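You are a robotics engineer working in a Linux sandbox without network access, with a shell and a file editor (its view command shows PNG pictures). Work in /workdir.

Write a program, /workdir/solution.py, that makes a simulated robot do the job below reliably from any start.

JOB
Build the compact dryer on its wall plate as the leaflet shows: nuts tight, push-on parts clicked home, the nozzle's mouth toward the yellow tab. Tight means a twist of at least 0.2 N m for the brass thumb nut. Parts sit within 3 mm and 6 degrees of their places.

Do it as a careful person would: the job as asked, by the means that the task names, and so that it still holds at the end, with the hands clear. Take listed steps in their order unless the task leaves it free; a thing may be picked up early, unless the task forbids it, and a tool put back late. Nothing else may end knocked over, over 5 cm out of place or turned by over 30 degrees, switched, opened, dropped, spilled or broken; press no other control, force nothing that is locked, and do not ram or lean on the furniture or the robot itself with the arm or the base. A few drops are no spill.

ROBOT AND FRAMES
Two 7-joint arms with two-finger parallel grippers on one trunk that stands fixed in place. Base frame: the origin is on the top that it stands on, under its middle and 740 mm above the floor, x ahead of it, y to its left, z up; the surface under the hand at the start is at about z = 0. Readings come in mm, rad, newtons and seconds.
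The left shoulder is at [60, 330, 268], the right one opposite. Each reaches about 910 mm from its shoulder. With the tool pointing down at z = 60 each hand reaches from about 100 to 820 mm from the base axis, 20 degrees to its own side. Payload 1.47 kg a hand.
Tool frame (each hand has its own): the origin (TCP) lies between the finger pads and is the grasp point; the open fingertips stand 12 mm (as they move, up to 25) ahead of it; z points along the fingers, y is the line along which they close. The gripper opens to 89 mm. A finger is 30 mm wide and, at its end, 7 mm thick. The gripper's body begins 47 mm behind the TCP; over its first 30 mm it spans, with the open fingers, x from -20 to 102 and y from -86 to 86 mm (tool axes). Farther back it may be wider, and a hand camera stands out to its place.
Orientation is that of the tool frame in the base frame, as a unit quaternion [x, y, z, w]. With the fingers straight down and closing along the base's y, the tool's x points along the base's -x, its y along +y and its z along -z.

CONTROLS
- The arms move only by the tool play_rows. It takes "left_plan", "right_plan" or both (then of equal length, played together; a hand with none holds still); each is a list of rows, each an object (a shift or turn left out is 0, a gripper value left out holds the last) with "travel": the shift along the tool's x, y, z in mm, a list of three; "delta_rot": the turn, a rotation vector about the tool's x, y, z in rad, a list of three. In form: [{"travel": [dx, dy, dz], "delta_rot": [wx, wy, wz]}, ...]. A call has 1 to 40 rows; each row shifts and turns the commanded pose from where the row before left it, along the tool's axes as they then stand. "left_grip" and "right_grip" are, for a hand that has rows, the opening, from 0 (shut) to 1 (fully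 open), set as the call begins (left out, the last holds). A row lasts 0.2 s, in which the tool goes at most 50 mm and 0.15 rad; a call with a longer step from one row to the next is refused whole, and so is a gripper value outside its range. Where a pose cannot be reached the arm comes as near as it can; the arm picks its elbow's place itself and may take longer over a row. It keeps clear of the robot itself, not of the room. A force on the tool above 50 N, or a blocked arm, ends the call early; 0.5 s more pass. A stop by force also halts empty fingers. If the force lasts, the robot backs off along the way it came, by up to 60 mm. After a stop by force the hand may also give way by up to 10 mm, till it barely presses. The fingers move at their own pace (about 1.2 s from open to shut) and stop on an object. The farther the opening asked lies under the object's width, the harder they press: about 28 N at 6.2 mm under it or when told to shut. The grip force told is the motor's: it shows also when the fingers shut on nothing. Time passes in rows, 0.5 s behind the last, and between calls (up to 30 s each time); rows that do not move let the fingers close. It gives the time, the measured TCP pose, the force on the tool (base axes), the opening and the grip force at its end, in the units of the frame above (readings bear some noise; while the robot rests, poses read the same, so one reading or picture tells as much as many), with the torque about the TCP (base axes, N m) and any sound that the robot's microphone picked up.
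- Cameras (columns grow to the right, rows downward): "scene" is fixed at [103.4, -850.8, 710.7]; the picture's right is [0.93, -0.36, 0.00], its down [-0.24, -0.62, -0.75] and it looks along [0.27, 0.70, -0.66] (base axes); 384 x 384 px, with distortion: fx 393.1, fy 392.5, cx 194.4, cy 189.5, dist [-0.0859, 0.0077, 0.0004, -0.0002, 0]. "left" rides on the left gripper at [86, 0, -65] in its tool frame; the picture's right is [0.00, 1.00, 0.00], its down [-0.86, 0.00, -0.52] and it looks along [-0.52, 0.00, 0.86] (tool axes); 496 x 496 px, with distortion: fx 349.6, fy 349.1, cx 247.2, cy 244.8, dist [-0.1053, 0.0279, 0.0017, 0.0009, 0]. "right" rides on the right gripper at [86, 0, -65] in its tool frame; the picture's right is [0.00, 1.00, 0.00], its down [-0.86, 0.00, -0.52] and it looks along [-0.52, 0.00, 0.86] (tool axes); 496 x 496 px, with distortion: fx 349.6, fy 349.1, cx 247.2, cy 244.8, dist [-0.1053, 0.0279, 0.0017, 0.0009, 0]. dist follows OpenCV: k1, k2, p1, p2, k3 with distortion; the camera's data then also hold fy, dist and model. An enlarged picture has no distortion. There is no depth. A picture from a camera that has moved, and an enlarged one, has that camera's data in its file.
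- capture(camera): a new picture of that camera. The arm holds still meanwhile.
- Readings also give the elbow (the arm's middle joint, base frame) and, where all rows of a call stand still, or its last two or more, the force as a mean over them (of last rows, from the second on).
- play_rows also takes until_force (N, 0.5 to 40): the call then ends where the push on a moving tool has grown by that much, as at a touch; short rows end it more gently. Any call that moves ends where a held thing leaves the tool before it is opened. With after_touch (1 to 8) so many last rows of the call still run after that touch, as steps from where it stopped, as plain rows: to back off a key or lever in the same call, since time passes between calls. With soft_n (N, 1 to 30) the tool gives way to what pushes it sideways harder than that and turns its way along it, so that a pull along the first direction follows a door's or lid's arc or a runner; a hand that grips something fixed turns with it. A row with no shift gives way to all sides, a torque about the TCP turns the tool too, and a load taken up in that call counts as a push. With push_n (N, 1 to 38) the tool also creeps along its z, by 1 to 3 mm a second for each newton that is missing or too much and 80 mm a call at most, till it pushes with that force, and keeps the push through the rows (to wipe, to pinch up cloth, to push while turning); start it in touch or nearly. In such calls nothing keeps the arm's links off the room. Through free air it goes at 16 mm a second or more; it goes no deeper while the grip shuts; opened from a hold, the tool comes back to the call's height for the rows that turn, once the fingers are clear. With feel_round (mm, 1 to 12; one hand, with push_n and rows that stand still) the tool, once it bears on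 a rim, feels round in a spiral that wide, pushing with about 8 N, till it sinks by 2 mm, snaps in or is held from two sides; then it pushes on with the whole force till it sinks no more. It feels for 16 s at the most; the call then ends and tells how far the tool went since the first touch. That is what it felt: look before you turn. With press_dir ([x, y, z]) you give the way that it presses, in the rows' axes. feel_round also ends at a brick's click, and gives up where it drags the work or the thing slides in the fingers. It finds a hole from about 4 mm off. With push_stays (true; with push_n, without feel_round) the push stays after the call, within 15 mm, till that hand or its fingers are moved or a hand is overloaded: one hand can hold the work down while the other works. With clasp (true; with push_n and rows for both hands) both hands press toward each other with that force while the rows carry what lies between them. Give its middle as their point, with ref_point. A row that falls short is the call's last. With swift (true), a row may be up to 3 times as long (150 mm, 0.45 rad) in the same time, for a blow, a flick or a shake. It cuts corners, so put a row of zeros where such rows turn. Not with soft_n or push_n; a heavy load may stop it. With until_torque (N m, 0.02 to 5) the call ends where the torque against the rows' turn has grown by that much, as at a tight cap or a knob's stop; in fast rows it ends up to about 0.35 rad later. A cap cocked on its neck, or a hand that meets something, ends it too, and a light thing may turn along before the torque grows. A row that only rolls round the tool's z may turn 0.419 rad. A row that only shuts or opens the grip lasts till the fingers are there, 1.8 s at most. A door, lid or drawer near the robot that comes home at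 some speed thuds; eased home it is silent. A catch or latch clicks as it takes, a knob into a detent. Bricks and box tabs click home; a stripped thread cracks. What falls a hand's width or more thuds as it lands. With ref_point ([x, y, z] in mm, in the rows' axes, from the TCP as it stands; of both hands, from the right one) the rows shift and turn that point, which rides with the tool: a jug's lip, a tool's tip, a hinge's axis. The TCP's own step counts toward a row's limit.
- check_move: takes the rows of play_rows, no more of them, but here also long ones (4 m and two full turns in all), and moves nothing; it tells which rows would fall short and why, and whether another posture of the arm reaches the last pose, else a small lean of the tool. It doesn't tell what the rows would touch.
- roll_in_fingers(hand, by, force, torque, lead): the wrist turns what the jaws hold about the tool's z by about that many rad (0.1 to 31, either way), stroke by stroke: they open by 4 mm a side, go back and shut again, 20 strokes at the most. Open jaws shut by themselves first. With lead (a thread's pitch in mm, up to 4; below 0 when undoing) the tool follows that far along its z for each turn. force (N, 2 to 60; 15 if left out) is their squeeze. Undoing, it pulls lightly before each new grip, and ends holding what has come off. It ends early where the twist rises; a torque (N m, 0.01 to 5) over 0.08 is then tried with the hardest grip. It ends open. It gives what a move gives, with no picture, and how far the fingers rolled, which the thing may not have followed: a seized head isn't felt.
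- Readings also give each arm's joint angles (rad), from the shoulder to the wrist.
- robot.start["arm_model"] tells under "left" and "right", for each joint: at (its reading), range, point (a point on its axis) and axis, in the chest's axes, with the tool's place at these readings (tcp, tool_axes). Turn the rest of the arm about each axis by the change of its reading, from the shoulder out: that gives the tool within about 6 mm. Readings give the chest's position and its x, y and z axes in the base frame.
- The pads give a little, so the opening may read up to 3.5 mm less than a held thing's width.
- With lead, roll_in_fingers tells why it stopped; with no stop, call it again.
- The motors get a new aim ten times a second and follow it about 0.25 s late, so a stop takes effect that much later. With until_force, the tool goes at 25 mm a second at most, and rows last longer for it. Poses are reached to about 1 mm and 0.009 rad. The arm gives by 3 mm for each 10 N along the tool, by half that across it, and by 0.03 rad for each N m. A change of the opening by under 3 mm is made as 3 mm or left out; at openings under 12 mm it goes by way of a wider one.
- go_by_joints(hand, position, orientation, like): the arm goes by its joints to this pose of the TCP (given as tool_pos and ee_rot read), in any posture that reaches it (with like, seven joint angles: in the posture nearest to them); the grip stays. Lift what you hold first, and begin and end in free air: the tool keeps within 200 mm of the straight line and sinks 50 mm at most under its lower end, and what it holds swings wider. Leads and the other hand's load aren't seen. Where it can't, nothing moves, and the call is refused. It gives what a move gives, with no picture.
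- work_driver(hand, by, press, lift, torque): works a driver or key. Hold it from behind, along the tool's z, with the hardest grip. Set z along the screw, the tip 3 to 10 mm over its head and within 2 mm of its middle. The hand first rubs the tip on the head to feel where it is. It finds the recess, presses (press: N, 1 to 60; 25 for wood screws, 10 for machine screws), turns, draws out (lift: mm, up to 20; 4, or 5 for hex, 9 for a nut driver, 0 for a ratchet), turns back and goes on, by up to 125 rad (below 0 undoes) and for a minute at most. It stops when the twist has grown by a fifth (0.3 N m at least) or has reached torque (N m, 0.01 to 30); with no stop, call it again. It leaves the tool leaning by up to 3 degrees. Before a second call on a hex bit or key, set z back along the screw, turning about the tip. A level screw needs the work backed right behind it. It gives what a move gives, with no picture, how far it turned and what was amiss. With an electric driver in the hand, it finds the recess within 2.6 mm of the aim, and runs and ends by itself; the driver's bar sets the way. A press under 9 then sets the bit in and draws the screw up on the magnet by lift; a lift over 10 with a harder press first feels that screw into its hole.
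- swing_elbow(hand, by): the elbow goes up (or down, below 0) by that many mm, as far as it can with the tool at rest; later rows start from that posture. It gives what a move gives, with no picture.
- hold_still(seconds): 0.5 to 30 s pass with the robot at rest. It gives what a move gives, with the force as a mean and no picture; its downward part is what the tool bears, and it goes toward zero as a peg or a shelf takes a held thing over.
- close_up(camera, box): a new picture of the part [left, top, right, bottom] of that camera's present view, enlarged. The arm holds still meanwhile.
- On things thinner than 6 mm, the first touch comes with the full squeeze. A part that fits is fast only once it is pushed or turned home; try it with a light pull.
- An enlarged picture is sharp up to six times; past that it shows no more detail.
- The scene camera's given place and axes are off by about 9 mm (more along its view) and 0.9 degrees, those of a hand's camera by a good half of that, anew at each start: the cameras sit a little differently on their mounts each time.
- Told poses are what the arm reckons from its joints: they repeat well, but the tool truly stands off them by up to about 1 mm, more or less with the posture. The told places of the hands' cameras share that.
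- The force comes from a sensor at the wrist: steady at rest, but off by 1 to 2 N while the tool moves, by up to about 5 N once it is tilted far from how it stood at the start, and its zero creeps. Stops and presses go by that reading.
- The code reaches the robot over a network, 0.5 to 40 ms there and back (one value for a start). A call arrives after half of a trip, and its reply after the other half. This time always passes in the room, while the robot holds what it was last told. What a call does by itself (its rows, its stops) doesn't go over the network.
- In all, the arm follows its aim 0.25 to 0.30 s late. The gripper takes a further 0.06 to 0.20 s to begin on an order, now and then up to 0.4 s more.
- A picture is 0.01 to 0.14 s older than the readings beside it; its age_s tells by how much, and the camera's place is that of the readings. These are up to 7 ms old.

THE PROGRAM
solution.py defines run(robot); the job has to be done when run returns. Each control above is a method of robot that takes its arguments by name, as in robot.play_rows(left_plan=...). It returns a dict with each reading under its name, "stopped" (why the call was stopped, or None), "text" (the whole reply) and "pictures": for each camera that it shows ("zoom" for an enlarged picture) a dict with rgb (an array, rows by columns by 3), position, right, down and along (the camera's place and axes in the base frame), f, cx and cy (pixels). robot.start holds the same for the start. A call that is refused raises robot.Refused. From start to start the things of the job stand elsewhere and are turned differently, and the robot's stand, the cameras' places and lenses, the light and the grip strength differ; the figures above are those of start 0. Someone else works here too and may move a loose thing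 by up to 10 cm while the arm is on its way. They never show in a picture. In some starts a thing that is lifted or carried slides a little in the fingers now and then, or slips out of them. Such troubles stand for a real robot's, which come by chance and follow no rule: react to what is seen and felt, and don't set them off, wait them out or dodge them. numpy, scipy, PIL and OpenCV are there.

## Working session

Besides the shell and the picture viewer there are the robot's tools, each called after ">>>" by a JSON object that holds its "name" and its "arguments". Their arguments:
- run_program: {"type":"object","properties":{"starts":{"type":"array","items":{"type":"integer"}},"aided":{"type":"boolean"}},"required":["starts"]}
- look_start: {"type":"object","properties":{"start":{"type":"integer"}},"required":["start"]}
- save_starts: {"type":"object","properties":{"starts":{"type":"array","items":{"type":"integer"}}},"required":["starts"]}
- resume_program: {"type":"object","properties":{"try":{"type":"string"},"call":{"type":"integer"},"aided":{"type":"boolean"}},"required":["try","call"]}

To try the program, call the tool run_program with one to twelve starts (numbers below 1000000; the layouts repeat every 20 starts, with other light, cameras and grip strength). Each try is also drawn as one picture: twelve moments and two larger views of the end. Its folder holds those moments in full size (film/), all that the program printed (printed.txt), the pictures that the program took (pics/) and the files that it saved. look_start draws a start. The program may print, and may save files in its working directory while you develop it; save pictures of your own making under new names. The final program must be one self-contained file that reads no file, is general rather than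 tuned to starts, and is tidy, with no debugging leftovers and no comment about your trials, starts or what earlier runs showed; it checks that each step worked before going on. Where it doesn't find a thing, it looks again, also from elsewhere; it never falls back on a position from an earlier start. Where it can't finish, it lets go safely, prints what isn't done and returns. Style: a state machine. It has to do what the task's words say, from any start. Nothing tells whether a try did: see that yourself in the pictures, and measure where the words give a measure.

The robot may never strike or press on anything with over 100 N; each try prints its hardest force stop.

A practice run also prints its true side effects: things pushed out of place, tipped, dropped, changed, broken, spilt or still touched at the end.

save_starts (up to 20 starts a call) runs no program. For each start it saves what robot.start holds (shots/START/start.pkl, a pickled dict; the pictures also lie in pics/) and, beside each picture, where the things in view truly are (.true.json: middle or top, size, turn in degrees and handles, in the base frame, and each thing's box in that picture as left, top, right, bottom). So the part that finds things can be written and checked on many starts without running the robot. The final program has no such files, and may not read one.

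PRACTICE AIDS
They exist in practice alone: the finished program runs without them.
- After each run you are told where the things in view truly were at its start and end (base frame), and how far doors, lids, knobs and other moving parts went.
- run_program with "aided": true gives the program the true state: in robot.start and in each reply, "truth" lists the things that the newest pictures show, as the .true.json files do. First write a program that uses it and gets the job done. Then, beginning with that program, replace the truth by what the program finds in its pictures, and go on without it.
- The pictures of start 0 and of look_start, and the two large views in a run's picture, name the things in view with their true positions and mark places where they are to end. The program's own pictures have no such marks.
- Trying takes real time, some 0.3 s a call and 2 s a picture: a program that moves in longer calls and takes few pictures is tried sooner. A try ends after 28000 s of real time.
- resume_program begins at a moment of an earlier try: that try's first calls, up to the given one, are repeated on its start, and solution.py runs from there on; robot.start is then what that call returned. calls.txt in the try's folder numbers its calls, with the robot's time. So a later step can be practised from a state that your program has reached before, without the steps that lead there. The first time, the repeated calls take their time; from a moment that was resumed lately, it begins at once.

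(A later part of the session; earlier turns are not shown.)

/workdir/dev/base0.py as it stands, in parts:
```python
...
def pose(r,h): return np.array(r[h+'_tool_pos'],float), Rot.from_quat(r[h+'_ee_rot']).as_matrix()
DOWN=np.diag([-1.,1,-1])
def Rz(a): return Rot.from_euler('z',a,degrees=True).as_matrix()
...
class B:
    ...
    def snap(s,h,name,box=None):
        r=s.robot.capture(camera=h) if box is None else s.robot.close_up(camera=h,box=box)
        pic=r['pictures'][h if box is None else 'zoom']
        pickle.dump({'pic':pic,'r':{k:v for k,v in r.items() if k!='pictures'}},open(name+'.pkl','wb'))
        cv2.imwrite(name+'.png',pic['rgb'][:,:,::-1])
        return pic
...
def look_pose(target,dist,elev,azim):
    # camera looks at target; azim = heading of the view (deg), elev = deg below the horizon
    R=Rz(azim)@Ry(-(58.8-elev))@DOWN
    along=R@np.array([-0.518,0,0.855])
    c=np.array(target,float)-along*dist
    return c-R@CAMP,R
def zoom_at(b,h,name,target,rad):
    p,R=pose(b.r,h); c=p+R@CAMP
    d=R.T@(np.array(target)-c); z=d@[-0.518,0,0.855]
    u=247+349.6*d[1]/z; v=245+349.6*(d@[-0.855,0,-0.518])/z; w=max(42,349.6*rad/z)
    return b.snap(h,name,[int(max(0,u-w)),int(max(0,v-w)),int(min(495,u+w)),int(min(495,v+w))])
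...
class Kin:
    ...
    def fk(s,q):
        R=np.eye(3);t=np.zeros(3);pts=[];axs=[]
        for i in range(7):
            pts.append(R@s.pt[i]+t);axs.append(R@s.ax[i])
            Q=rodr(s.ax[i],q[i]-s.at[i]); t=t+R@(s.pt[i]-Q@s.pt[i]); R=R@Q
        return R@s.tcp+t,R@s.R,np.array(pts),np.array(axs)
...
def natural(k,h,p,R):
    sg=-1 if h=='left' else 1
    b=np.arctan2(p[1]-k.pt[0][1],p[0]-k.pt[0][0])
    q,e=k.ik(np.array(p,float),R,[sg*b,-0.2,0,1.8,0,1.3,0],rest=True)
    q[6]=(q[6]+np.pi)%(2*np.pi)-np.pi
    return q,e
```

```bash
cd /workdir; python3 - <<'E'
import sys; sys.path.insert(0,'dev')
from base0 import *
s=pickle.load(open('shots/0/start.pkl','rb'))
k=Kin(s,'left')
r=pickle.load(open(f'runs/004_start0/plate1.pkl','rb'))['r']; print(r)
p=np.array([330.8, -24.9, 201.1]);R=Rot.from_quat([-0.259, 0.961, -0.024, -0.094]).as_matrix()
p1,R1,_,_=k.fk([2.742, -1.499, -1.176, 2.033, -1.159, 1.772, -0.885]); print(np.round(p1-p,1),np.round(Rot.from_matrix(R1@R.T).as_rotvec(),3),natural(k,'left',p,R))
for i in range(0,20,5):
    s=pickle.load(open(f'shots/{i}/start.pkl','rb'))
    for h in ('left','right'):
        k=Kin(s,h); p,R,pts,axs=k.fk(np.zeros(7)); print(h,np.round(p,1),np.round(R.ravel(),2),np.round(pts[[2,3,4,6]].ravel()),np.round(axs.sum(1)))
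for i in range(20):
    s=pickle.load(open(f'shots/{i}/start.pkl','rb'))
    o=[]
    for h in ('left','right'):
        c=s['pictures'][h]; p,R=pose(s,h)
        o+=[np.round(R.T@(c['position']-p),1),np.round(R.T@c['along'],3),c['f'],c['cx'],c['cy'],c['rgb'].shape[0]]
    print(*o)
E
```

```text
{'stopped': None, 'text': 'taken', 'taken': ''}
[ 0.2  0.1 -0.2] [0.003 0.001 0.001] (array([ 8.32469720e-01, -1.59412545e-02, -3.20706927e-07,  2.13914774e+00,
        2.16041339e-01,  1.07230716e+00, -1.89133045e+00]), np.float64(2.3172836097797844e-16))
left [ -41.   330.1 1150.3] [-1.  0. -0. -0. -1.  0. -0.  0.  1.] [  60.  330.  561.  112.  330.  561.   35.  330.  904.  -41.  330. 1001.] [-1.  1. -1.  1. -1.  1. -1.]
right [ -40.9 -329.9 1150.3] [-1. -0.  0.  0. -1. -0.  0. -0.  1.] [  60. -330.  561.  113. -330.  561.   35. -330.  904.  -41. -330. 1001.] [1. 1. 1. 1. 1. 1. 1.]
left [ -40.9  329.8 1150.3] [-1. -0. -0.  0. -1. -0. -0. -0.  1.] [  60.  330.  561.  113.  330.  561.   35.  330.  904.  -41.  330. 1001.] [-1.  1. -1.  1. -1.  1. -1.]
right [ -41.  -330.3 1150.3] [-1.  0. -0. -0. -1. -0. -0. -0.  1.] [  60. -330.  561.  113. -330.  561.   35. -330.  903.  -41. -330. 1000.] [1. 1. 1. 1. 1. 1. 1.]
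left [ -41.   330.1 1150.3] [-1. -0.  0.  0. -1. -0.  0. -0.  1.] [  60.  330.  561.  112.  330.  561.   35.  330.  904.  -41.  330. 1001.] [-1.  1. -1.  1. -1.  1. -1.]
right [ -41.  -329.9 1150.3] [-1.  0.  0. -0. -1.  0.  0.  0.  1.] [  60. -330.  561.  112. -330.  561.   35. -330.  903.  -41. -330. 1000.] [1. 1. 1. 1. 1. 1. 1.]
left [ -40.9  330.  1150.6] [-1. -0. -0.  0. -1. -0. -0. -0.  1.] [  60.  330.  561.  113.  330.  561.   35.  330.  904.  -41.  330. 1001.] [-1.  1. -1.  1. -1.  1. -1.]
right [ -41.  -330.  1150.3] [-1. -0.  0.  0. -1.  0.  0.  0.  1.] [  60. -330.  561.  113. -330.  561.   35. -330.  903.  -41. -330. 1000.] [1. 1. 1. 1. 1. 1. 1.]
[ 86.3  -0.6 -64.5] [-0.518  0.001  0.855] 349.6 247.2 244.8 496 [ 86.9  -0.3 -64.1] [-0.519 -0.     0.855] 349.6 247.2 244.8 496
[ 86.6  -0.4 -64.5] [-0.516 -0.     0.857] 349.6 247.2 244.8 496 [ 86.6   0.3 -64. ] [-0.516 -0.     0.856] 349.6 247.2 244.8 496
[ 86.9   0.4 -64.3] [-0.517  0.002  0.856] 349.6 247.2 244.8 496 [ 86.1   0.5 -63.8] [-0.517  0.001  0.856] 349.6 247.2 244.8 496
[ 85.2  -0.1 -64.2] [-0.519 -0.001  0.855] 349.6 247.2 244.8 496 [ 86.6  -0.2 -63.8] [-0.518 -0.001  0.855] 349.6 247.2 244.8 496
[ 85.7   0.1 -64.1] [-0.517  0.001  0.856] 349.6 247.2 244.8 496 [ 86.6  -0.2 -64. ] [-0.517  0.001  0.856] 349.6 247.2 244.8 496
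[ 87.3   0.4 -64.4] [-0.516  0.001  0.857] 349.6 247.2 244.8 496 [ 86.1   0.2 -64.2] [-0.515  0.002  0.857] 349.6 247.2 244.8 496
[ 85.8  -0.4 -64.3] [-0.516 -0.     0.856] 349.6 247.2 244.8 496 [ 86.5  -0.3 -64.2] [-0.517 -0.     0.856] 349.6 247.2 244.8 496
[ 86.3   0.6 -64.2] [-0.517  0.     0.856] 349.6 247.2 244.8 496 [ 85.7   0.3 -63.9] [-0.517 -0.     0.856] 349.6 247.2 244.8 496
[ 86.    1.1 -64.4] [-0.516 -0.001  0.856] 349.6 247.2 244.8 496 [ 85.8  -0.1 -64.2] [-0.517 -0.001  0.856] 349.6 247.2 244.8 496
[ 87.1   0.1 -64.2] [-0.516  0.     0.857] 349.6 247.2 244.8 496 [ 86.4   0.8 -64.2] [-0.516  0.     0.857] 349.6 247.2 244.8 496
[ 86.6  -0.8 -64.3] [-0.517 -0.001  0.856] 349.6 247.2 244.8 496 [ 86.7   0.5 -63.8] [-0.518 -0.001  0.855] 349.6 247.2 244.8 496
[ 86.4   0.7 -64.5] [-0.517  0.001  0.856] 349.6 247.2 244.8 496 [ 85.7   0.  -64.2] [-0.517  0.     0.856] 349.6 247.2 244.8 496
[ 86.4  -0.7 -64.4] [-0.516  0.001  0.856] 349.6 247.2 244.8 496 [ 86.6  -0.1 -64.1] [-0.516  0.001  0.856] 349.6 247.2 244.8 496
[ 85.5  -0.4 -64.6] [-0.517  0.001  0.856] 349.6 247.2 244.8 496 [ 86.7  -0.1 -64.4] [-0.517  0.     0.856] 349.6 247.2 244.8 496
[ 85.1   0.4 -64.2] [-0.517 -0.001  0.856] 349.6 247.2 244.8 496 [ 86.1  -0.6 -64.1] [-0.516 -0.     0.857] 349.6 247.2 244.8 496
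[ 85.4   0.5 -64.5] [-0.518 -0.     0.856] 349.6 247.2 244.8 496 [ 86.1  -0.4 -63.9] [-0.518 -0.002  0.855] 349.6 247.2 244.8 496
[ 85.6   0.  -64.4] [-0.518 -0.     0.856] 349.6 247.2 244.8 496 [ 86.4  -0.3 -64.2] [-0.517  0.     0.856] 349.6 247.2 244.8 496
[ 85.6  -0.1 -64.3] [-0.517  0.001  0.856] 349.6 247.2 244.8 496 [ 86.4  -0.4 -64.3] [-0.517  0.     0.856] 349.6 247.2 244.8 496
[ 87.2   0.1 -64.6] [-0.518  0.001  0.855] 349.6 247.2 244.8 496 [ 86.1   0.5 -64.1] [-0.518 -0.     0.855] 349.6 247.2 244.8 496
[ 86.8   0.4 -64.5] [-0.517  0.     0.856] 349.6 247.2 244.8 496 [ 86.3   0.4 -64.3] [-0.517  0.001  0.856] 349.6 247.2 244.8 496
```

```bash
cd /workdir; cat >> dev/base0.py <<'E'
def goj(b,h,p,R):
    k=Kin(b.robot.start,h) if not hasattr(b,'k'+h) else getattr(b,'k'+h)
    q,e=natural(k,h,p,R)
    if e>1e-3 or np.any(q<k.range[:,0]) or np.any(q>k.range[:,1]): print('no ik',np.round(p),np.round(q,2)); return False
    try:
        b.r=b.robot.go_by_joints(hand=h,position=[float(x) for x in p],orientation=Rot.from_matrix(R).as_quat().tolist(),like=q.tolist())
    except b.robot.Refused as ex:
        print('refused',np.round(p),ex); return False
    p2,R2=pose(b.r,h)
    print('goj',h,np.round(p),'err',np.round(p2-p,1),np.round(Rot.from_matrix(R2@R.T).as_rotvec(),3),np.round(np.array(b.r[h+'_joint angles'])-q,2),b.r['time_s'],b.r['stopped'])
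    return True
E
python3 - <<'E'
import re
s=open('/workdir/dev/base0.py').read()
s=s.replace("{k:v for k,v in r.items() if k!='pictures'}},open","{k:v for k,v in s.r.items() if k!='pictures'},'truth':r.get('truth')},open")
open('/workdir/dev/base0.py','w').write(s)
E
cat dev/base0.py > solution.py; cat >> solution.py <<'E'
def run(robot):
    b=B(robot)
    print(robot.start['truth'])
    parts={'cap':([221,101,26],'left',40),'motor':([200,-96,27],'right',45),'housing':([416,-354,30],'right',75),'timer':([449,-188,14],'right',35),
     'term':([269,-299,8],'right',30),'fuse':([319,163,7],'left',28),'fan':([261,-195,11],'right',38),'nut':([175,-337,10],'right',22),'filter':([346,-515,9],'right',38),
     'heater':([451,200,20],'left',55),'cover':([487,377,56],'left',140),'nozzle':([214,234,21],'left',45)}
    for hand in('left','right'):
      for n,(T,h,rad) in parts.items():
        if h!=hand: continue
        d=330 if n=='cover' else 270
        views=[(90,20),(50,20),(35,80),(35,-80),(40,180)]
        if T[0]<300: views=[(90,180),(50,130),(30,180),(35,-120)]
        elif T[0]>400: views=[(90,20),(50,60),(35,-70),(35,10)]
        for i,(el,az) in enumerate(views):
            if h=='right': az=-az
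            p,R=look_pose(T,d,el,az)
            if p[2]<140: p,R=look_pose(T,d+50,el,az)
            if goj(b,h,p,R): zoom_at(b,h,f'{n}{i}',T,rad)
      if hand=='left': goj(b,'left',np.array([300,450,330.]),Rz(60)@DOWN)
    print(b.r['text'])
E
```

```text
(no output)
```

>>> {"name": "run_program", "arguments": {"starts": [0], "aided": true}}

```text
start 0: the program ran to its end; ended at 137 s after 92 calls; force stops 0; side effects: none; picture: runs/005_start0/film.png
truly, at the start (base frame, mm): white capacitor middle [221.0, 101.0, 26.0], turned 28.0 degrees; fan motor middle [200.0, -96.0, 27.0], turned -135.0 degrees; black fan housing middle [416.0, -354.0, 30.0], turned -86.0 degrees; blue timer middle [449.0, -188.0, 14.0], turned -110.0 degrees; green terminal block middle [269.0, -299.0, 8.0], turned -158.0 degrees; red fuse carrier middle [319.0, 163.0, 7.0], turned 101.0 degrees; orange fan middle [261.0, -195.0, 11.0], turned 77.0 degrees; brass thumb nut middle [160.0, -446.0, 10.0], turned -14.0 degrees; brass thumb nut middle [175.0, -337.0, 10.0], turned -63.0 degrees; yellow air filter middle [346.0, -515.0, 9.0], turned 54.0 degrees; brown heater middle [451.0, 200.0, 20.0], turned 18.0 degrees; white dryer cover middle [487.0, 377.0, 56.0], turned -75.0 degrees; air nozzle middle [214.0, 234.0, 21.0], turned 109.0 degrees; dryer wall plate middle [357.0, -10.0, 41.0], turned -90.0 degrees; dryer leaflet middle [633.0, -41.0, 133.0], turned -88.0 degrees
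truly, at the end (base frame, mm): white capacitor middle [221.0, 101.0, 26.0], turned 28.0 degrees; fan motor middle [200.0, -96.0, 27.0], turned -135.0 degrees; black fan housing middle [416.0, -354.0, 30.0], turned -86.0 degrees; blue timer middle [449.0, -188.0, 14.0], turned -110.0 degrees; green terminal block middle [269.0, -299.0, 8.0], turned -158.0 degrees; red fuse carrier middle [319.0, 163.0, 7.0], turned 101.0 degrees; orange fan middle [261.0, -195.0, 11.0], turned 77.0 degrees; brass thumb nut middle [160.0, -446.0, 10.0], turned -14.0 degrees; brass thumb nut middle [175.0, -337.0, 10.0], turned -63.0 degrees; yellow air filter middle [346.0, -515.0, 9.0], turned 54.0 degrees; brown heater middle [451.0, 200.0, 20.0], turned 18.0 degrees; white dryer cover middle [487.0, 377.0, 56.0], turned -75.0 degrees; air nozzle middle [214.0, 234.0, 21.0], turned 109.0 degrees
 152.] err [ 0.8  0.2 -0.2] [-0.001  0.003 -0.004] [ 0.  0. -0. -0.  0.  0.  0.] 108.0 None
goj right [ 348. -435.  167.] err [-0.5 -0.1 -0.5] [ 0.001 -0.002 -0.002] [ 0.04 -0.   -0.04  0.   -0.   -0.    0.01] 109.6 None
no ik [ 221. -195.  181.] [ 1.25 -1.47  0.    3.17 -0.54  1.3   1.36]
goj right [ 312. -135.  167.] err [-0.5  0.2 -0.7] [-0.001 -0.001  0.002] [ 0.01 -0.   -0.01  0.   -0.   -0.    0.  ] 111.8 None
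goj right [ 431. -195.  155.] err [ 0.3 -0.3 -0.6] [0.003 0.001 0.003] [ 0.02  0.   -0.02 -0.    0.01  0.   -0.01] 113.4 None
goj right [ 319. -296.  141.] err [-0.4 -0.7 -0.3] [ 0.003 -0.005 -0.005] [ 0.   -0.   -0.01  0.01  0.   -0.01 -0.  ] 115.1 None
no ik [ 135. -337.  180.] [ 0.08 -2.86 -0.    3.12 -0.06  2.34  0.03]
goj right [ 226. -277.  166.] err [ 0.2  0.1 -0.2] [ 0.    -0.003  0.004] [-0.01 -0.    0.01  0.    0.01 -0.   -0.01] 117.2 None
goj right [ 345. -337.  154.] err [ 0.5 -0.  -0.2] [-0.002  0.    -0.001] [ 0.02  0.   -0.02 -0.   -0.    0.    0.  ] 119.1 None
goj right [ 233. -438.  140.] err [-0.  -0.2 -0. ] [ 0.001 -0.002  0.001] [-0.01  0.    0.01 -0.    0.    0.   -0.  ] 120.7 None
goj right [ 383. -529.  179.] err [-0.  -0.5  0.2] [ 0.002 -0.002 -0.   ] [-0.04 -0.    0.04  0.   -0.    0.    0.  ] 124.6 None
goj right [ 272. -488.  165.] err [-0.2  0.1 -0.1] [-0.001  0.001  0.002] [-0.02 -0.    0.02 -0.    0.02  0.   -0.02] 126.6 None
goj right [ 319. -360.  168.] err [-0.3  0.  -0.1] [ 0.004 -0.003 -0.   ] [ 0.   -0.   -0.01  0.   -0.   -0.    0.  ] 131.9 None
goj right [ 319. -670.  168.] err [-0.2 -0.4  0. ] [-0.001 -0.003 -0.006] [ 0.03 -0.   -0.03  0.    0.01  0.   -0.  ] 134.9 None
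goj right [ 450. -515.  149.] err [ 0.1  0.5 -0.4] [-0.     0.003 -0.   ] [ 0.01  0.   -0.01 -0.   -0.    0.    0.  ] 136.7 None
time_s: 136.7
left_tool_pos: [299.7, 450.4, 330.0]
left_ee_rot: [-0.501, 0.865, 0.0, 0.0]
left_wrist_force: [0.1, 0.4, 0.0]
left_torque: [-0.06, 0.01, 0.0]
left_gripper_width: 88.7
left_grip_force: 0.0
left_joint angles: [-0.401, -0.726, -0.044, 2.361, -0.028, 1.504, -2.522]
left_elbow: [-83.9, 272.0, 521.7]
right_tool_pos: [450.5, -514.5, 148.2]
right_ee_rot: [0.986, 0.0, -0.165, 0.0]
right_wrist_force: [0.0, -0.6, -0.5]
right_torque: [0.08, 0.04, -0.04]
right_gripper_width: 88.7
right_grip_force: 0.1
right_joint angles: [-0.374, 0.204, -0.005, 1.997, -0.127, 1.251, -0.321]
right_elbow: [163.0, -371.1, 543.8]
chest position: [0.0, 0.1, 268.0]
chest axes: [[1.0, 0.0002, 0.0], [-0.0002, 1.0, 0.0], [0.0, 0.0, 1.0]]
```

```bash
cd /workdir; cat > dev/mont.py <<'E'
import sys, cv2, numpy as np, os
# mont.py out cols size files...
out,cols,size=sys.argv[1],int(sys.argv[2]),int(sys.argv[3]); ims=[]
for f in sys.argv[4:]:
    i=cv2.imread(f)
    if i is None: continue
    s=size/max(i.shape[:2]); i=cv2.resize(i,None,fx=s,fy=s,interpolation=cv2.INTER_AREA if s<1 else cv2.INTER_CUBIC)
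    if os.environ.get('G'): i=(255*(i/255.)**float(os.environ['G'])).astype('uint8')
    c=np.zeros((size,size,3),'uint8'); c[:i.shape[0],:i.shape[1]]=i[:size,:size]
    cv2.putText(c,os.path.basename(f)[:-4],(3,14),0,0.5,(0,0,0),3);cv2.putText(c,os.path.basename(f)[:-4],(3,14),0,0.5,(255,255,255),1); ims.append(c)
while len(ims)%cols: ims.append(ims[0]*0)
cv2.imwrite(out,np.vstack([np.hstack(ims[i:i+cols]) for i in range(0,len(ims),cols)]))
E
cd runs/005_start0; head -c 600 printed.txt; grep -v '^goj' printed.txt | grep -E 'no ik|refus'; G=0.75 python3 ../../dev/mont.py ../../pics/a.png 5 380 cap?.png fuse?.png heater?.png nozzle?.png cover?.png;  G=0.75 python3 ../../dev/mont.py ../../pics/b.png 6 320 motor?.png housing?.png timer?.png term?.png fan?.png nut?.png filter?.png
```

```text
[{'name': 'white capacitor', 'centre': [221.0, 101.0, 26.0], 'size': [27.0, 27.0, 52.0], 'yaw': 28.0, 'tilt': 0, 'foot_top_z': [0.0, 52.0]}, {'name': 'fan motor', 'centre': [200.0, -96.0, 27.0], 'size': [46.0, 46.0, 53.0], 'yaw': -135.0, 'tilt': 0, 'foot_top_z': [0.0, 53.0]}, {'name': 'black fan housing', 'centre': [416.0, -354.0, 30.0], 'size': [127.0, 92.0, 60.0], 'yaw': -86.0, 'tilt': 0, 'foot_top_z': [0.0, 60.0]}, {'name': 'blue timer', 'centre': [449.0, -188.0, 14.0], 'size': [28.0, 36.0, 42.0], 'yaw': -110.0, 'tilt': 90, 'foot_top_z': [0.0, 28.0]}, {'name': 'green terminal block', 'centrrefused [174. 234. 191.] it found no way there; nothing moved
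no ik [ 302. -334.  160.] [ 0.05 -1.37 -0.    3.22 -0.12  0.88 -2.86]
no ik [ 229. -299.  178.] [ 0.79 -2.46  0.01  3.32 -0.38  1.86  0.59]
no ik [ 221. -195.  181.] [ 1.25 -1.47  0.    3.17 -0.54  1.3   1.36]
no ik [ 135. -337.  180.] [ 0.08 -2.86 -0.    3.12 -0.06  2.34  0.03]
```

View /workdir/pics/a.png

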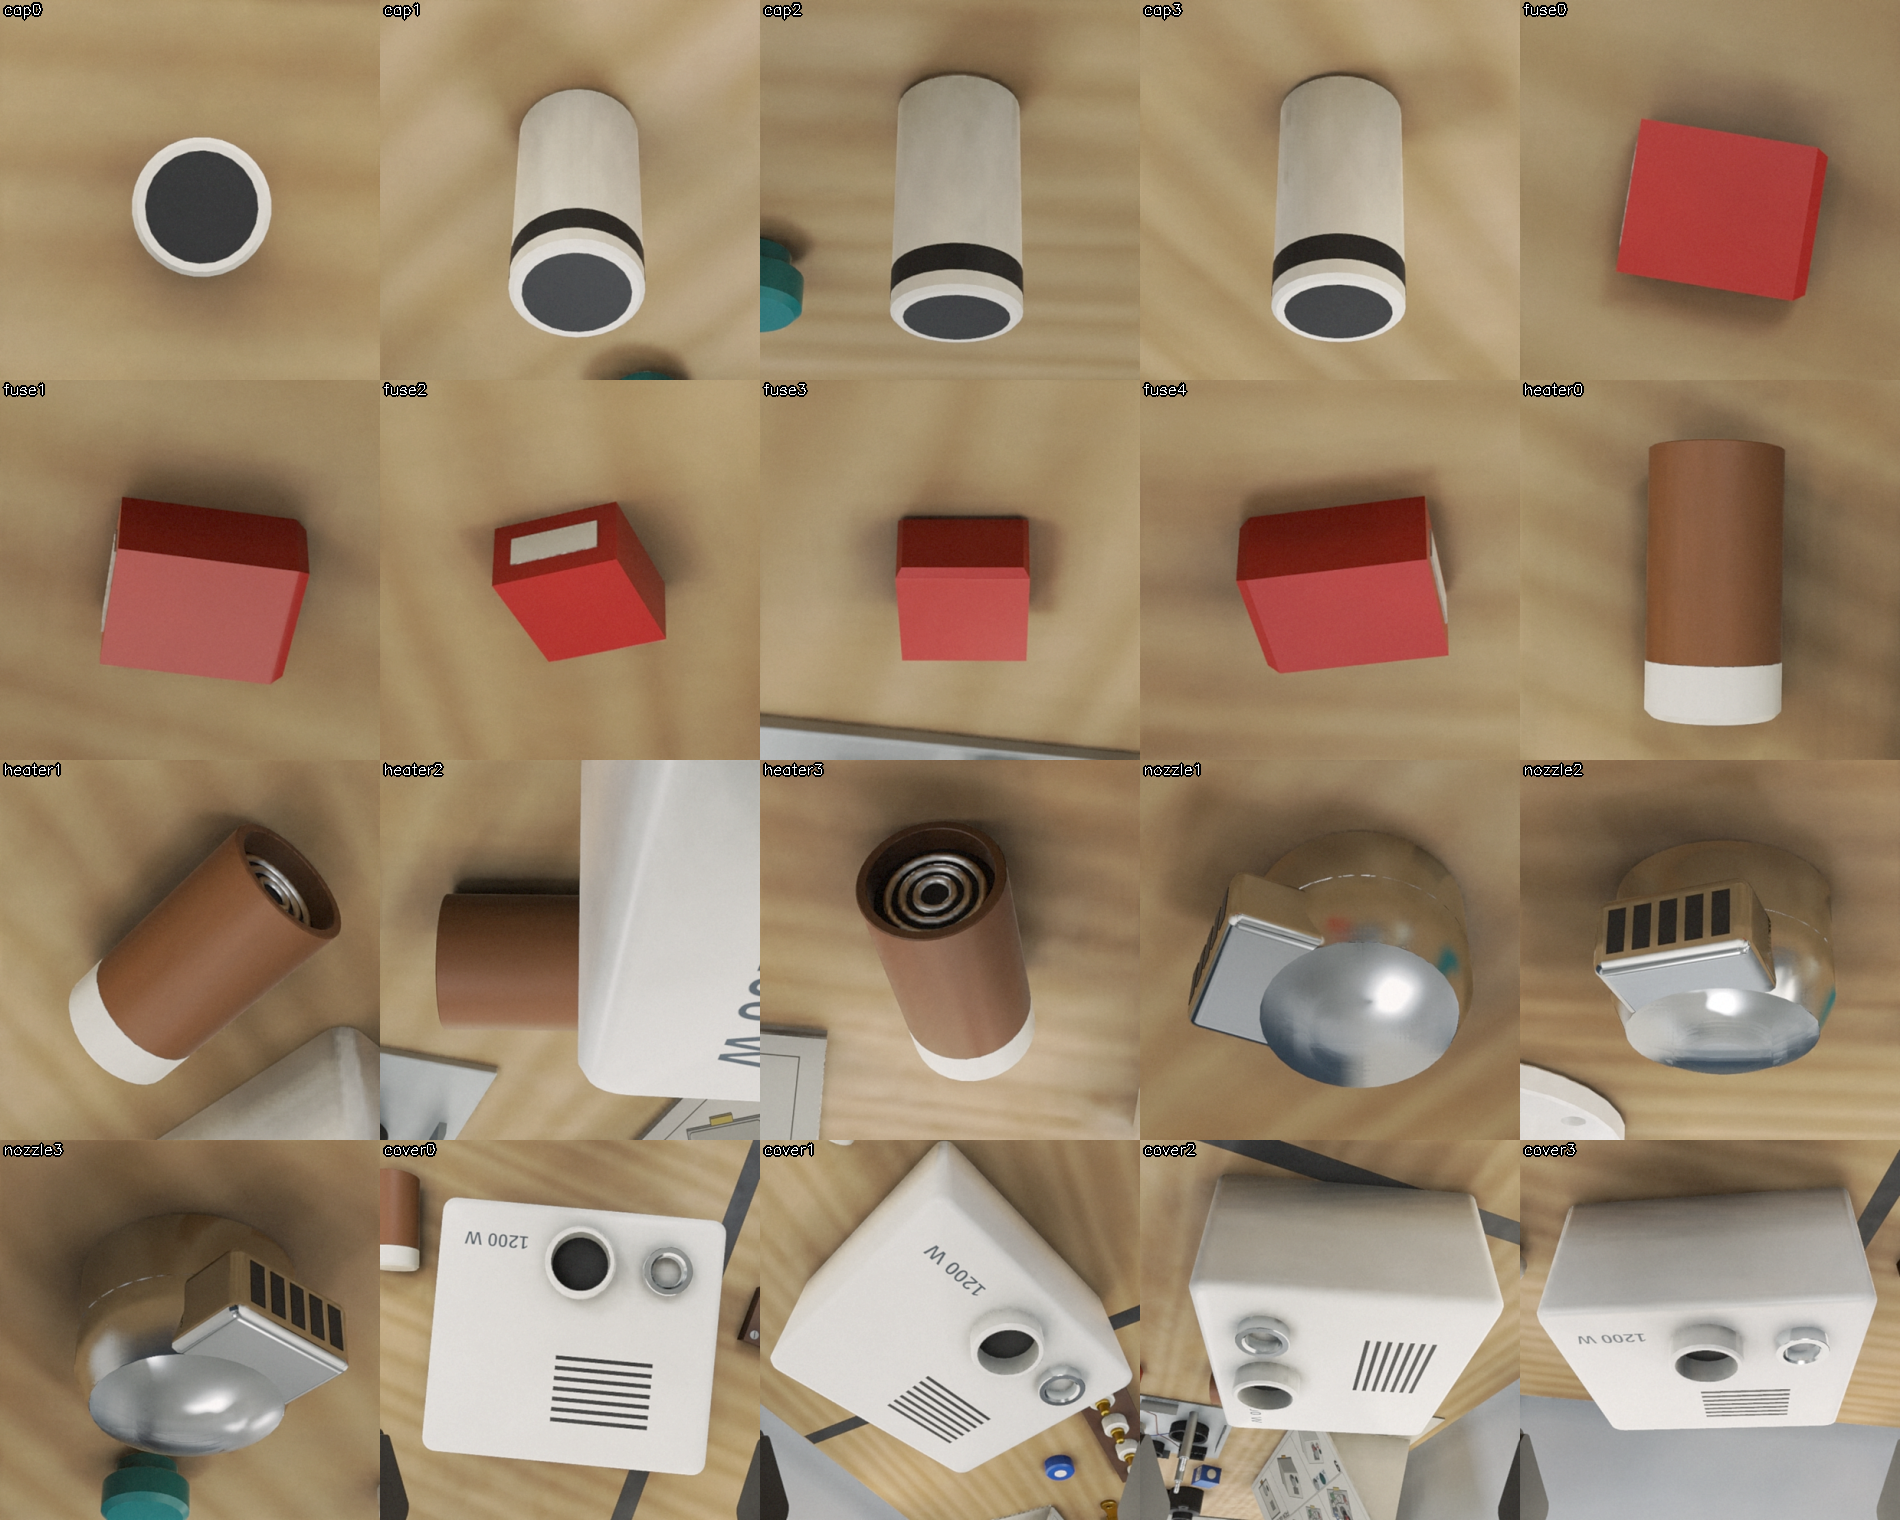

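View /workdir/pics/b.png

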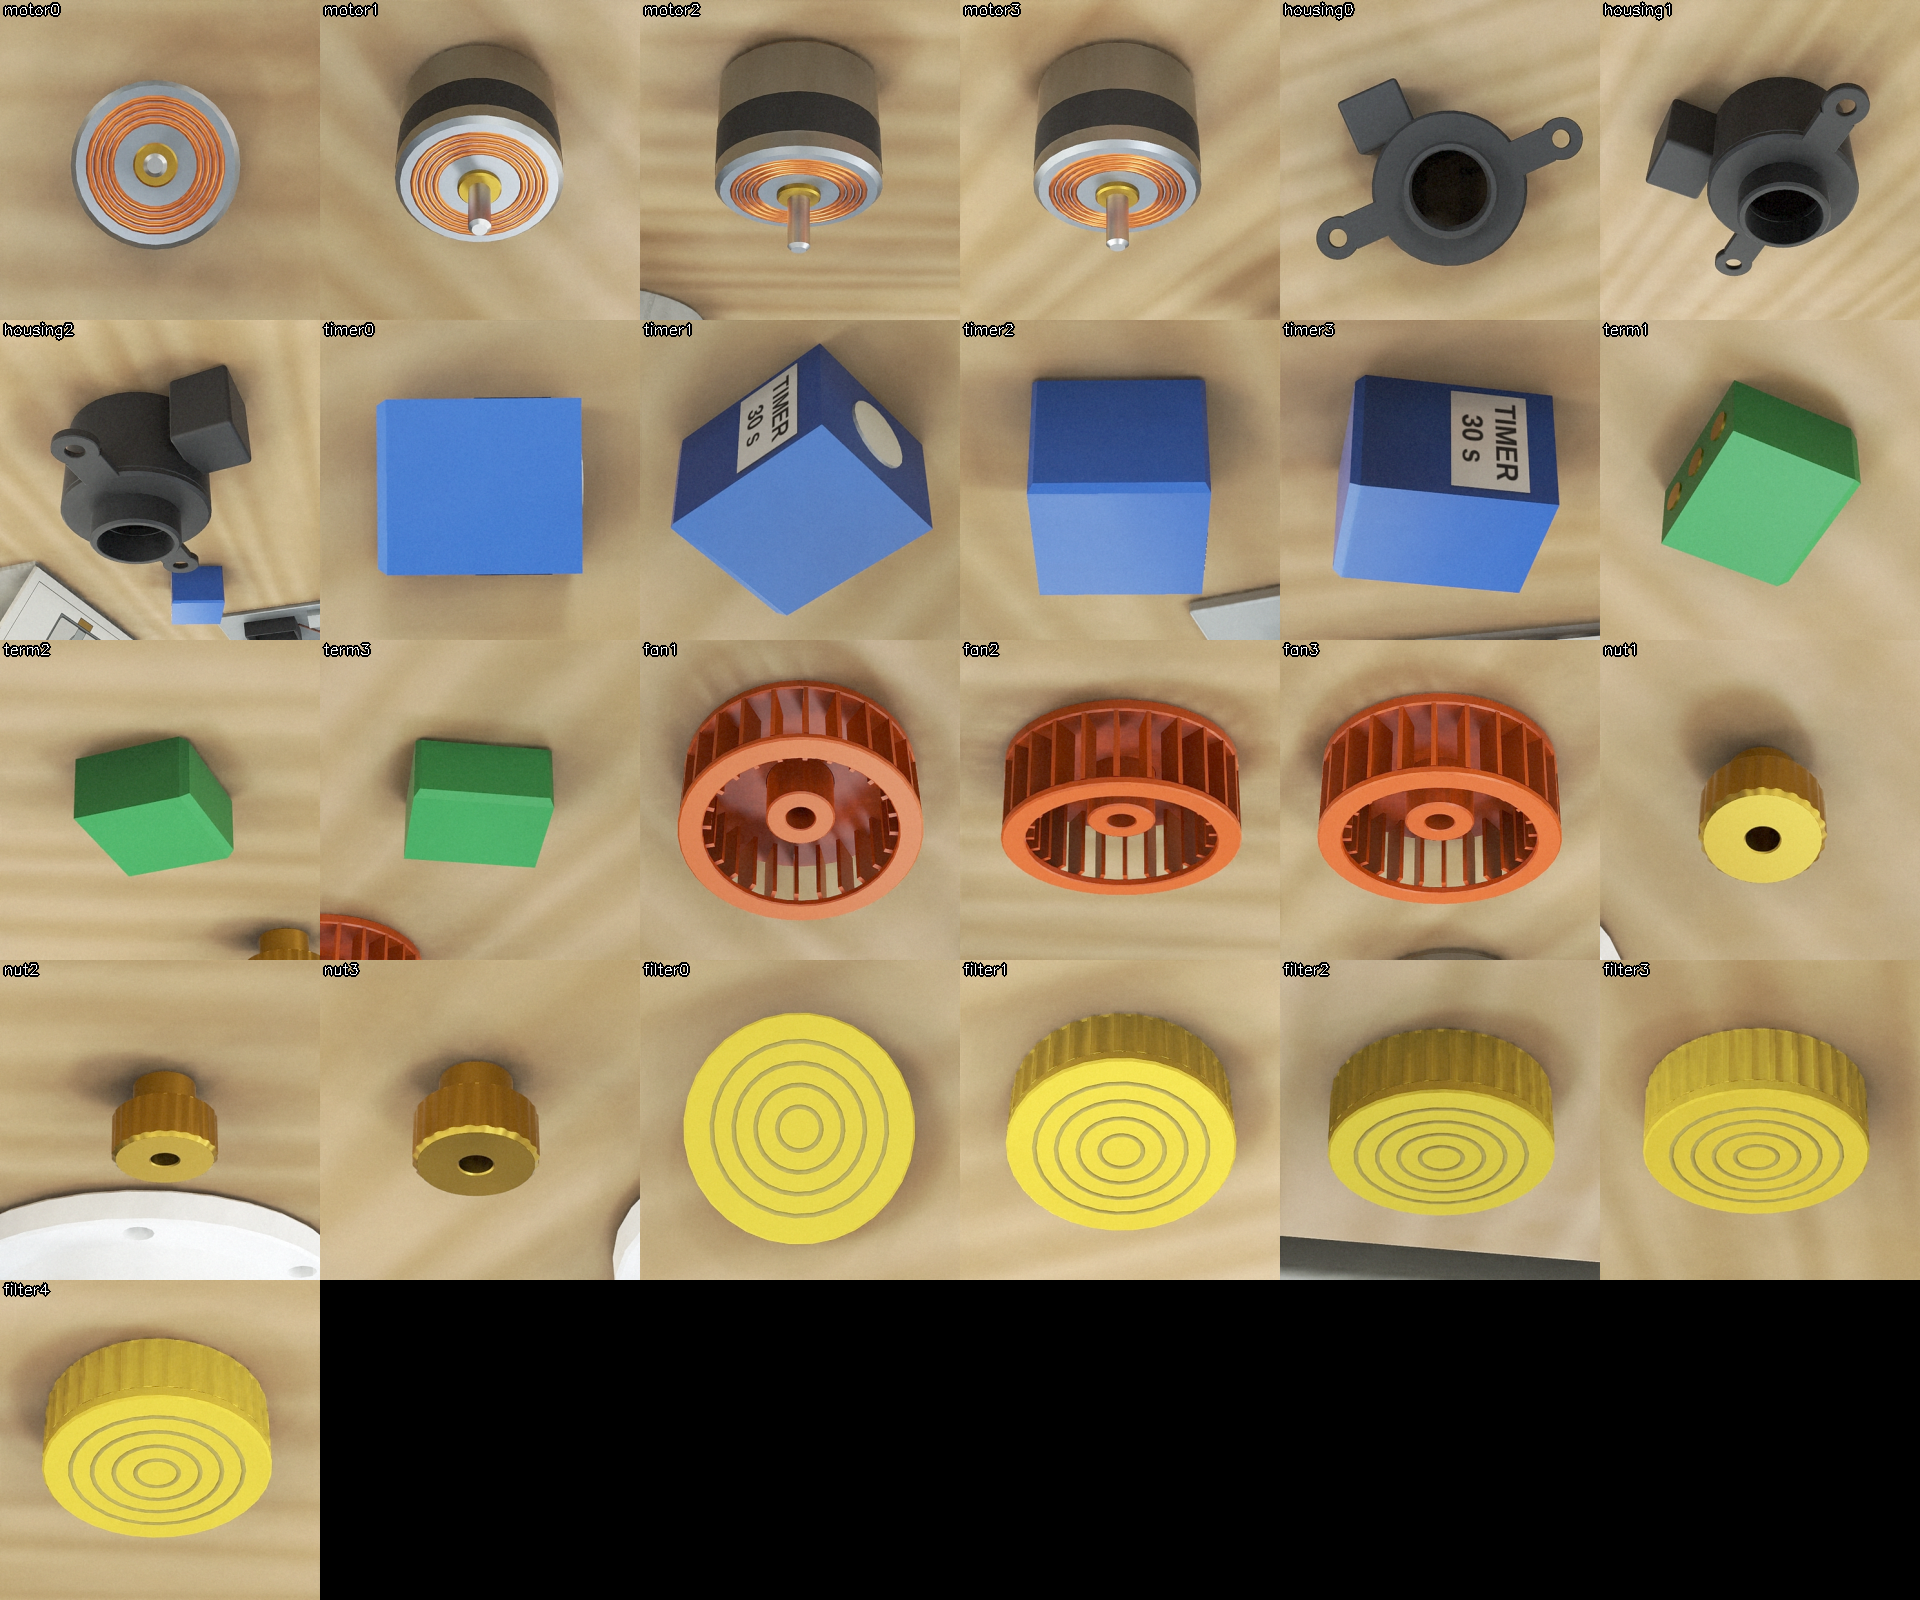

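```bash
cd /workdir
python3 - <<'E'
import sys,glob; sys.path.insert(0,'dev')
from base0 import *
s=pickle.load(open('shots/0/start.pkl','rb'))
o=[]
for f in sorted(glob.glob('runs/005_start0/*.pkl')):
    d=pickle.load(open(f,'rb')); c=d['pic']; r=d['r']
    h=min(('left','right'),key=lambda h:np.linalg.norm(pose(r,h)[0]-c['position']))
    p,R=pose(r,h); p1,R1,_,_=Kin(s,h).fk(r[h+'_joint angles'])
    C=np.array([c['right'],c['down'],c['along']]).T
    C0=np.array([[0,1,0],[-.855,0,-.518],[-.518,0,.855]]).T
    o.append(np.r_[h=='left',R.T@(c['position']-p),Rot.from_matrix(R.T@C@C0.T).as_rotvec()*1000,R1.T@(c['position']-p1),Rot.from_matrix(R1.T@C@C0.T).as_rotvec()*1000])
o=np.array(o); np.set_printoptions(precision=2,suppress=True,linewidth=200)
for k in (0,1): print(o[o[:,0]==k].mean(0)); print(o[o[:,0]==k].std(0))
print(d['truth'])
for f in ['plate1','plate1z','plate1q0','plate1q1','plate1q2']:
    c=pickle.load(open(f'runs/004_start0/{f}.pkl','rb'))['pic']; print(c['position'],c['along']*1000,c['f'],c['cx'],c['cy'],c['rgb'].shape)
E
```

```text
[  0.    86.34  -0.03 -64.21   0.11   1.48  -0.34  86.4    0.02 -64.2    0.07   1.54  -0.27]
[0.   0.23 0.28 0.2  1.36 1.46 0.85 0.41 0.53 0.31 1.49 1.52 1.04]
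[  1.    86.39  -0.06 -64.43   0.36   1.22   0.18  86.5   -0.04 -64.5    0.19   1.54   0.29]
[0.   0.45 0.62 0.15 1.33 1.59 1.15 0.5  0.64 0.41 1.42 1.43 1.13]
[{'name': 'white capacitor', 'centre': [221.0, 101.0, 26.0], 'size': [27.0, 27.0, 52.0], 'yaw': 28.0, 'tilt': 0, 'foot_top_z': [0.0, 52.0]}, {'name': 'fan motor', 'centre': [200.0, -96.0, 27.0], 'size': [46.0, 46.0, 53.0], 'yaw': -135.0, 'tilt': 0, 'foot_top_z': [0.0, 53.0]}, {'name': 'black fan housing', 'centre': [416.0, -354.0, 30.0], 'size': [127.0, 92.0, 60.0], 'yaw': -86.0, 'tilt': 0, 'foot_top_z': [0.0, 60.0]}, {'name': 'blue timer', 'centre': [449.0, -188.0, 14.0], 'size': [28.0, 36.0, 42.0], 'yaw': -110.0, 'tilt': 90, 'foot_top_z': [0.0, 28.0]}, {'name': 'green terminal block', 'centre': [269.0, -299.0, 8.0], 'size': [32.0, 16.0, 28.0], 'yaw': -158.0, 'tilt': 90, 'foot_top_z': [0.0, 16.0]}, {'name': 'red fuse carrier', 'centre': [319.0, 163.0, 7.0], 'size': [14.0, 26.0, 32.0], 'yaw': 101.0, 'tilt': 90, 'foot_top_z': [0.0, 14.0]}, {'name': 'orange fan', 'centre': [261.0, -195.0, 11.0], 'size': [56.0, 56.0, 22.0], 'yaw': 77.0, 'tilt': 0, 'foot_top_z': [0.0, 22.0]}, {'name': 'brass thumb nut', 'centre': [160.0, -446.0, 10.0], 'size': [25.0, 25.0, 20.0], 'yaw': -14.0, 'tilt': 0, 'foot_top_z': [0.0, 20.0]}, {'name': 'brass thumb nut', 'centre': [175.0, -337.0, 10.0], 'size': [25.0, 25.0, 20.0], 'yaw': -63.0, 'tilt': 0, 'foot_top_z': [0.0, 20.0]}, {'name': 'yellow air filter', 'centre': [346.0, -515.0, 9.0], 'size': [53.0, 53.0, 18.0], 'yaw': 54.0, 'tilt': 0, 'foot_top_z': [0.0, 18.0]}, {'name': 'brown heater', 'centre': [451.0, 200.0, 20.0], 'size': [40.0, 40.0, 78.0], 'yaw': 18.0, 'tilt': 90, 'foot_top_z': [0.0, 40.0]}, {'name': 'white dryer cover', 'centre': [487.0, 377.0, 56.0], 'size': [195.0, 175.0, 112.0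], 'yaw': -75.0, 'tilt': 0, 'foot_top_z': [0.0, 112.0]}, {'name': 'air nozzle', 'centre': [214.0, 234.0, 21.0], 'size': [54.0, 64.0, 42.0], 'yaw': 109.0, 'tilt': 0, 'foot_top_z': [0.0, 42.0]}, {'name': 'dryer wall plate', 'centre': [357.0, -10.0, 41.0], 'size': [204.0, 200.0, 82.0], 'yaw': -90.0, 'tilt': 0, 'foot_top_z': [0.0, 82.0]}, {'name': 'dryer leaflet', 'centre': [633.0, -41.0, 133.0], 'size': [420.0, 193.0, 265.0], 'yaw': -88.0, 'tilt': 0, 'foot_top_z': [0.0, 265.0]}, {'name': 'orange flow limiter', 'centre': [255.0, 540.0, 9.0], 'size': [16.0, 16.0, 18.0], 'yaw': -90.0, 'tilt': 0, 'foot_top_z': [0.0, 18.0]}]
[206.6 -11.5 258.6] [ 498.8    7.3 -866.7] 349.6 247.2 244.8 (496, 496, 3)
[206.6 -11.5 258.5] [ 498.7    6.7 -866.8] 571.0 252.2 248.4 (496, 496, 3)
[206.6 -11.5 258.6] [ 498.6    6.4 -866.8] 1021.2 452.0 401.6 (496, 496, 3)
[206.6 -11.4 258.7] [ 498.3    6.5 -867. ] 1031.4 51.5 401.1 (496, 496, 3)
[206.8 -11.4 258.9] [ 498.3    6.3 -867. ] 1224.9 455.8 56.5 (496, 496, 3)
```

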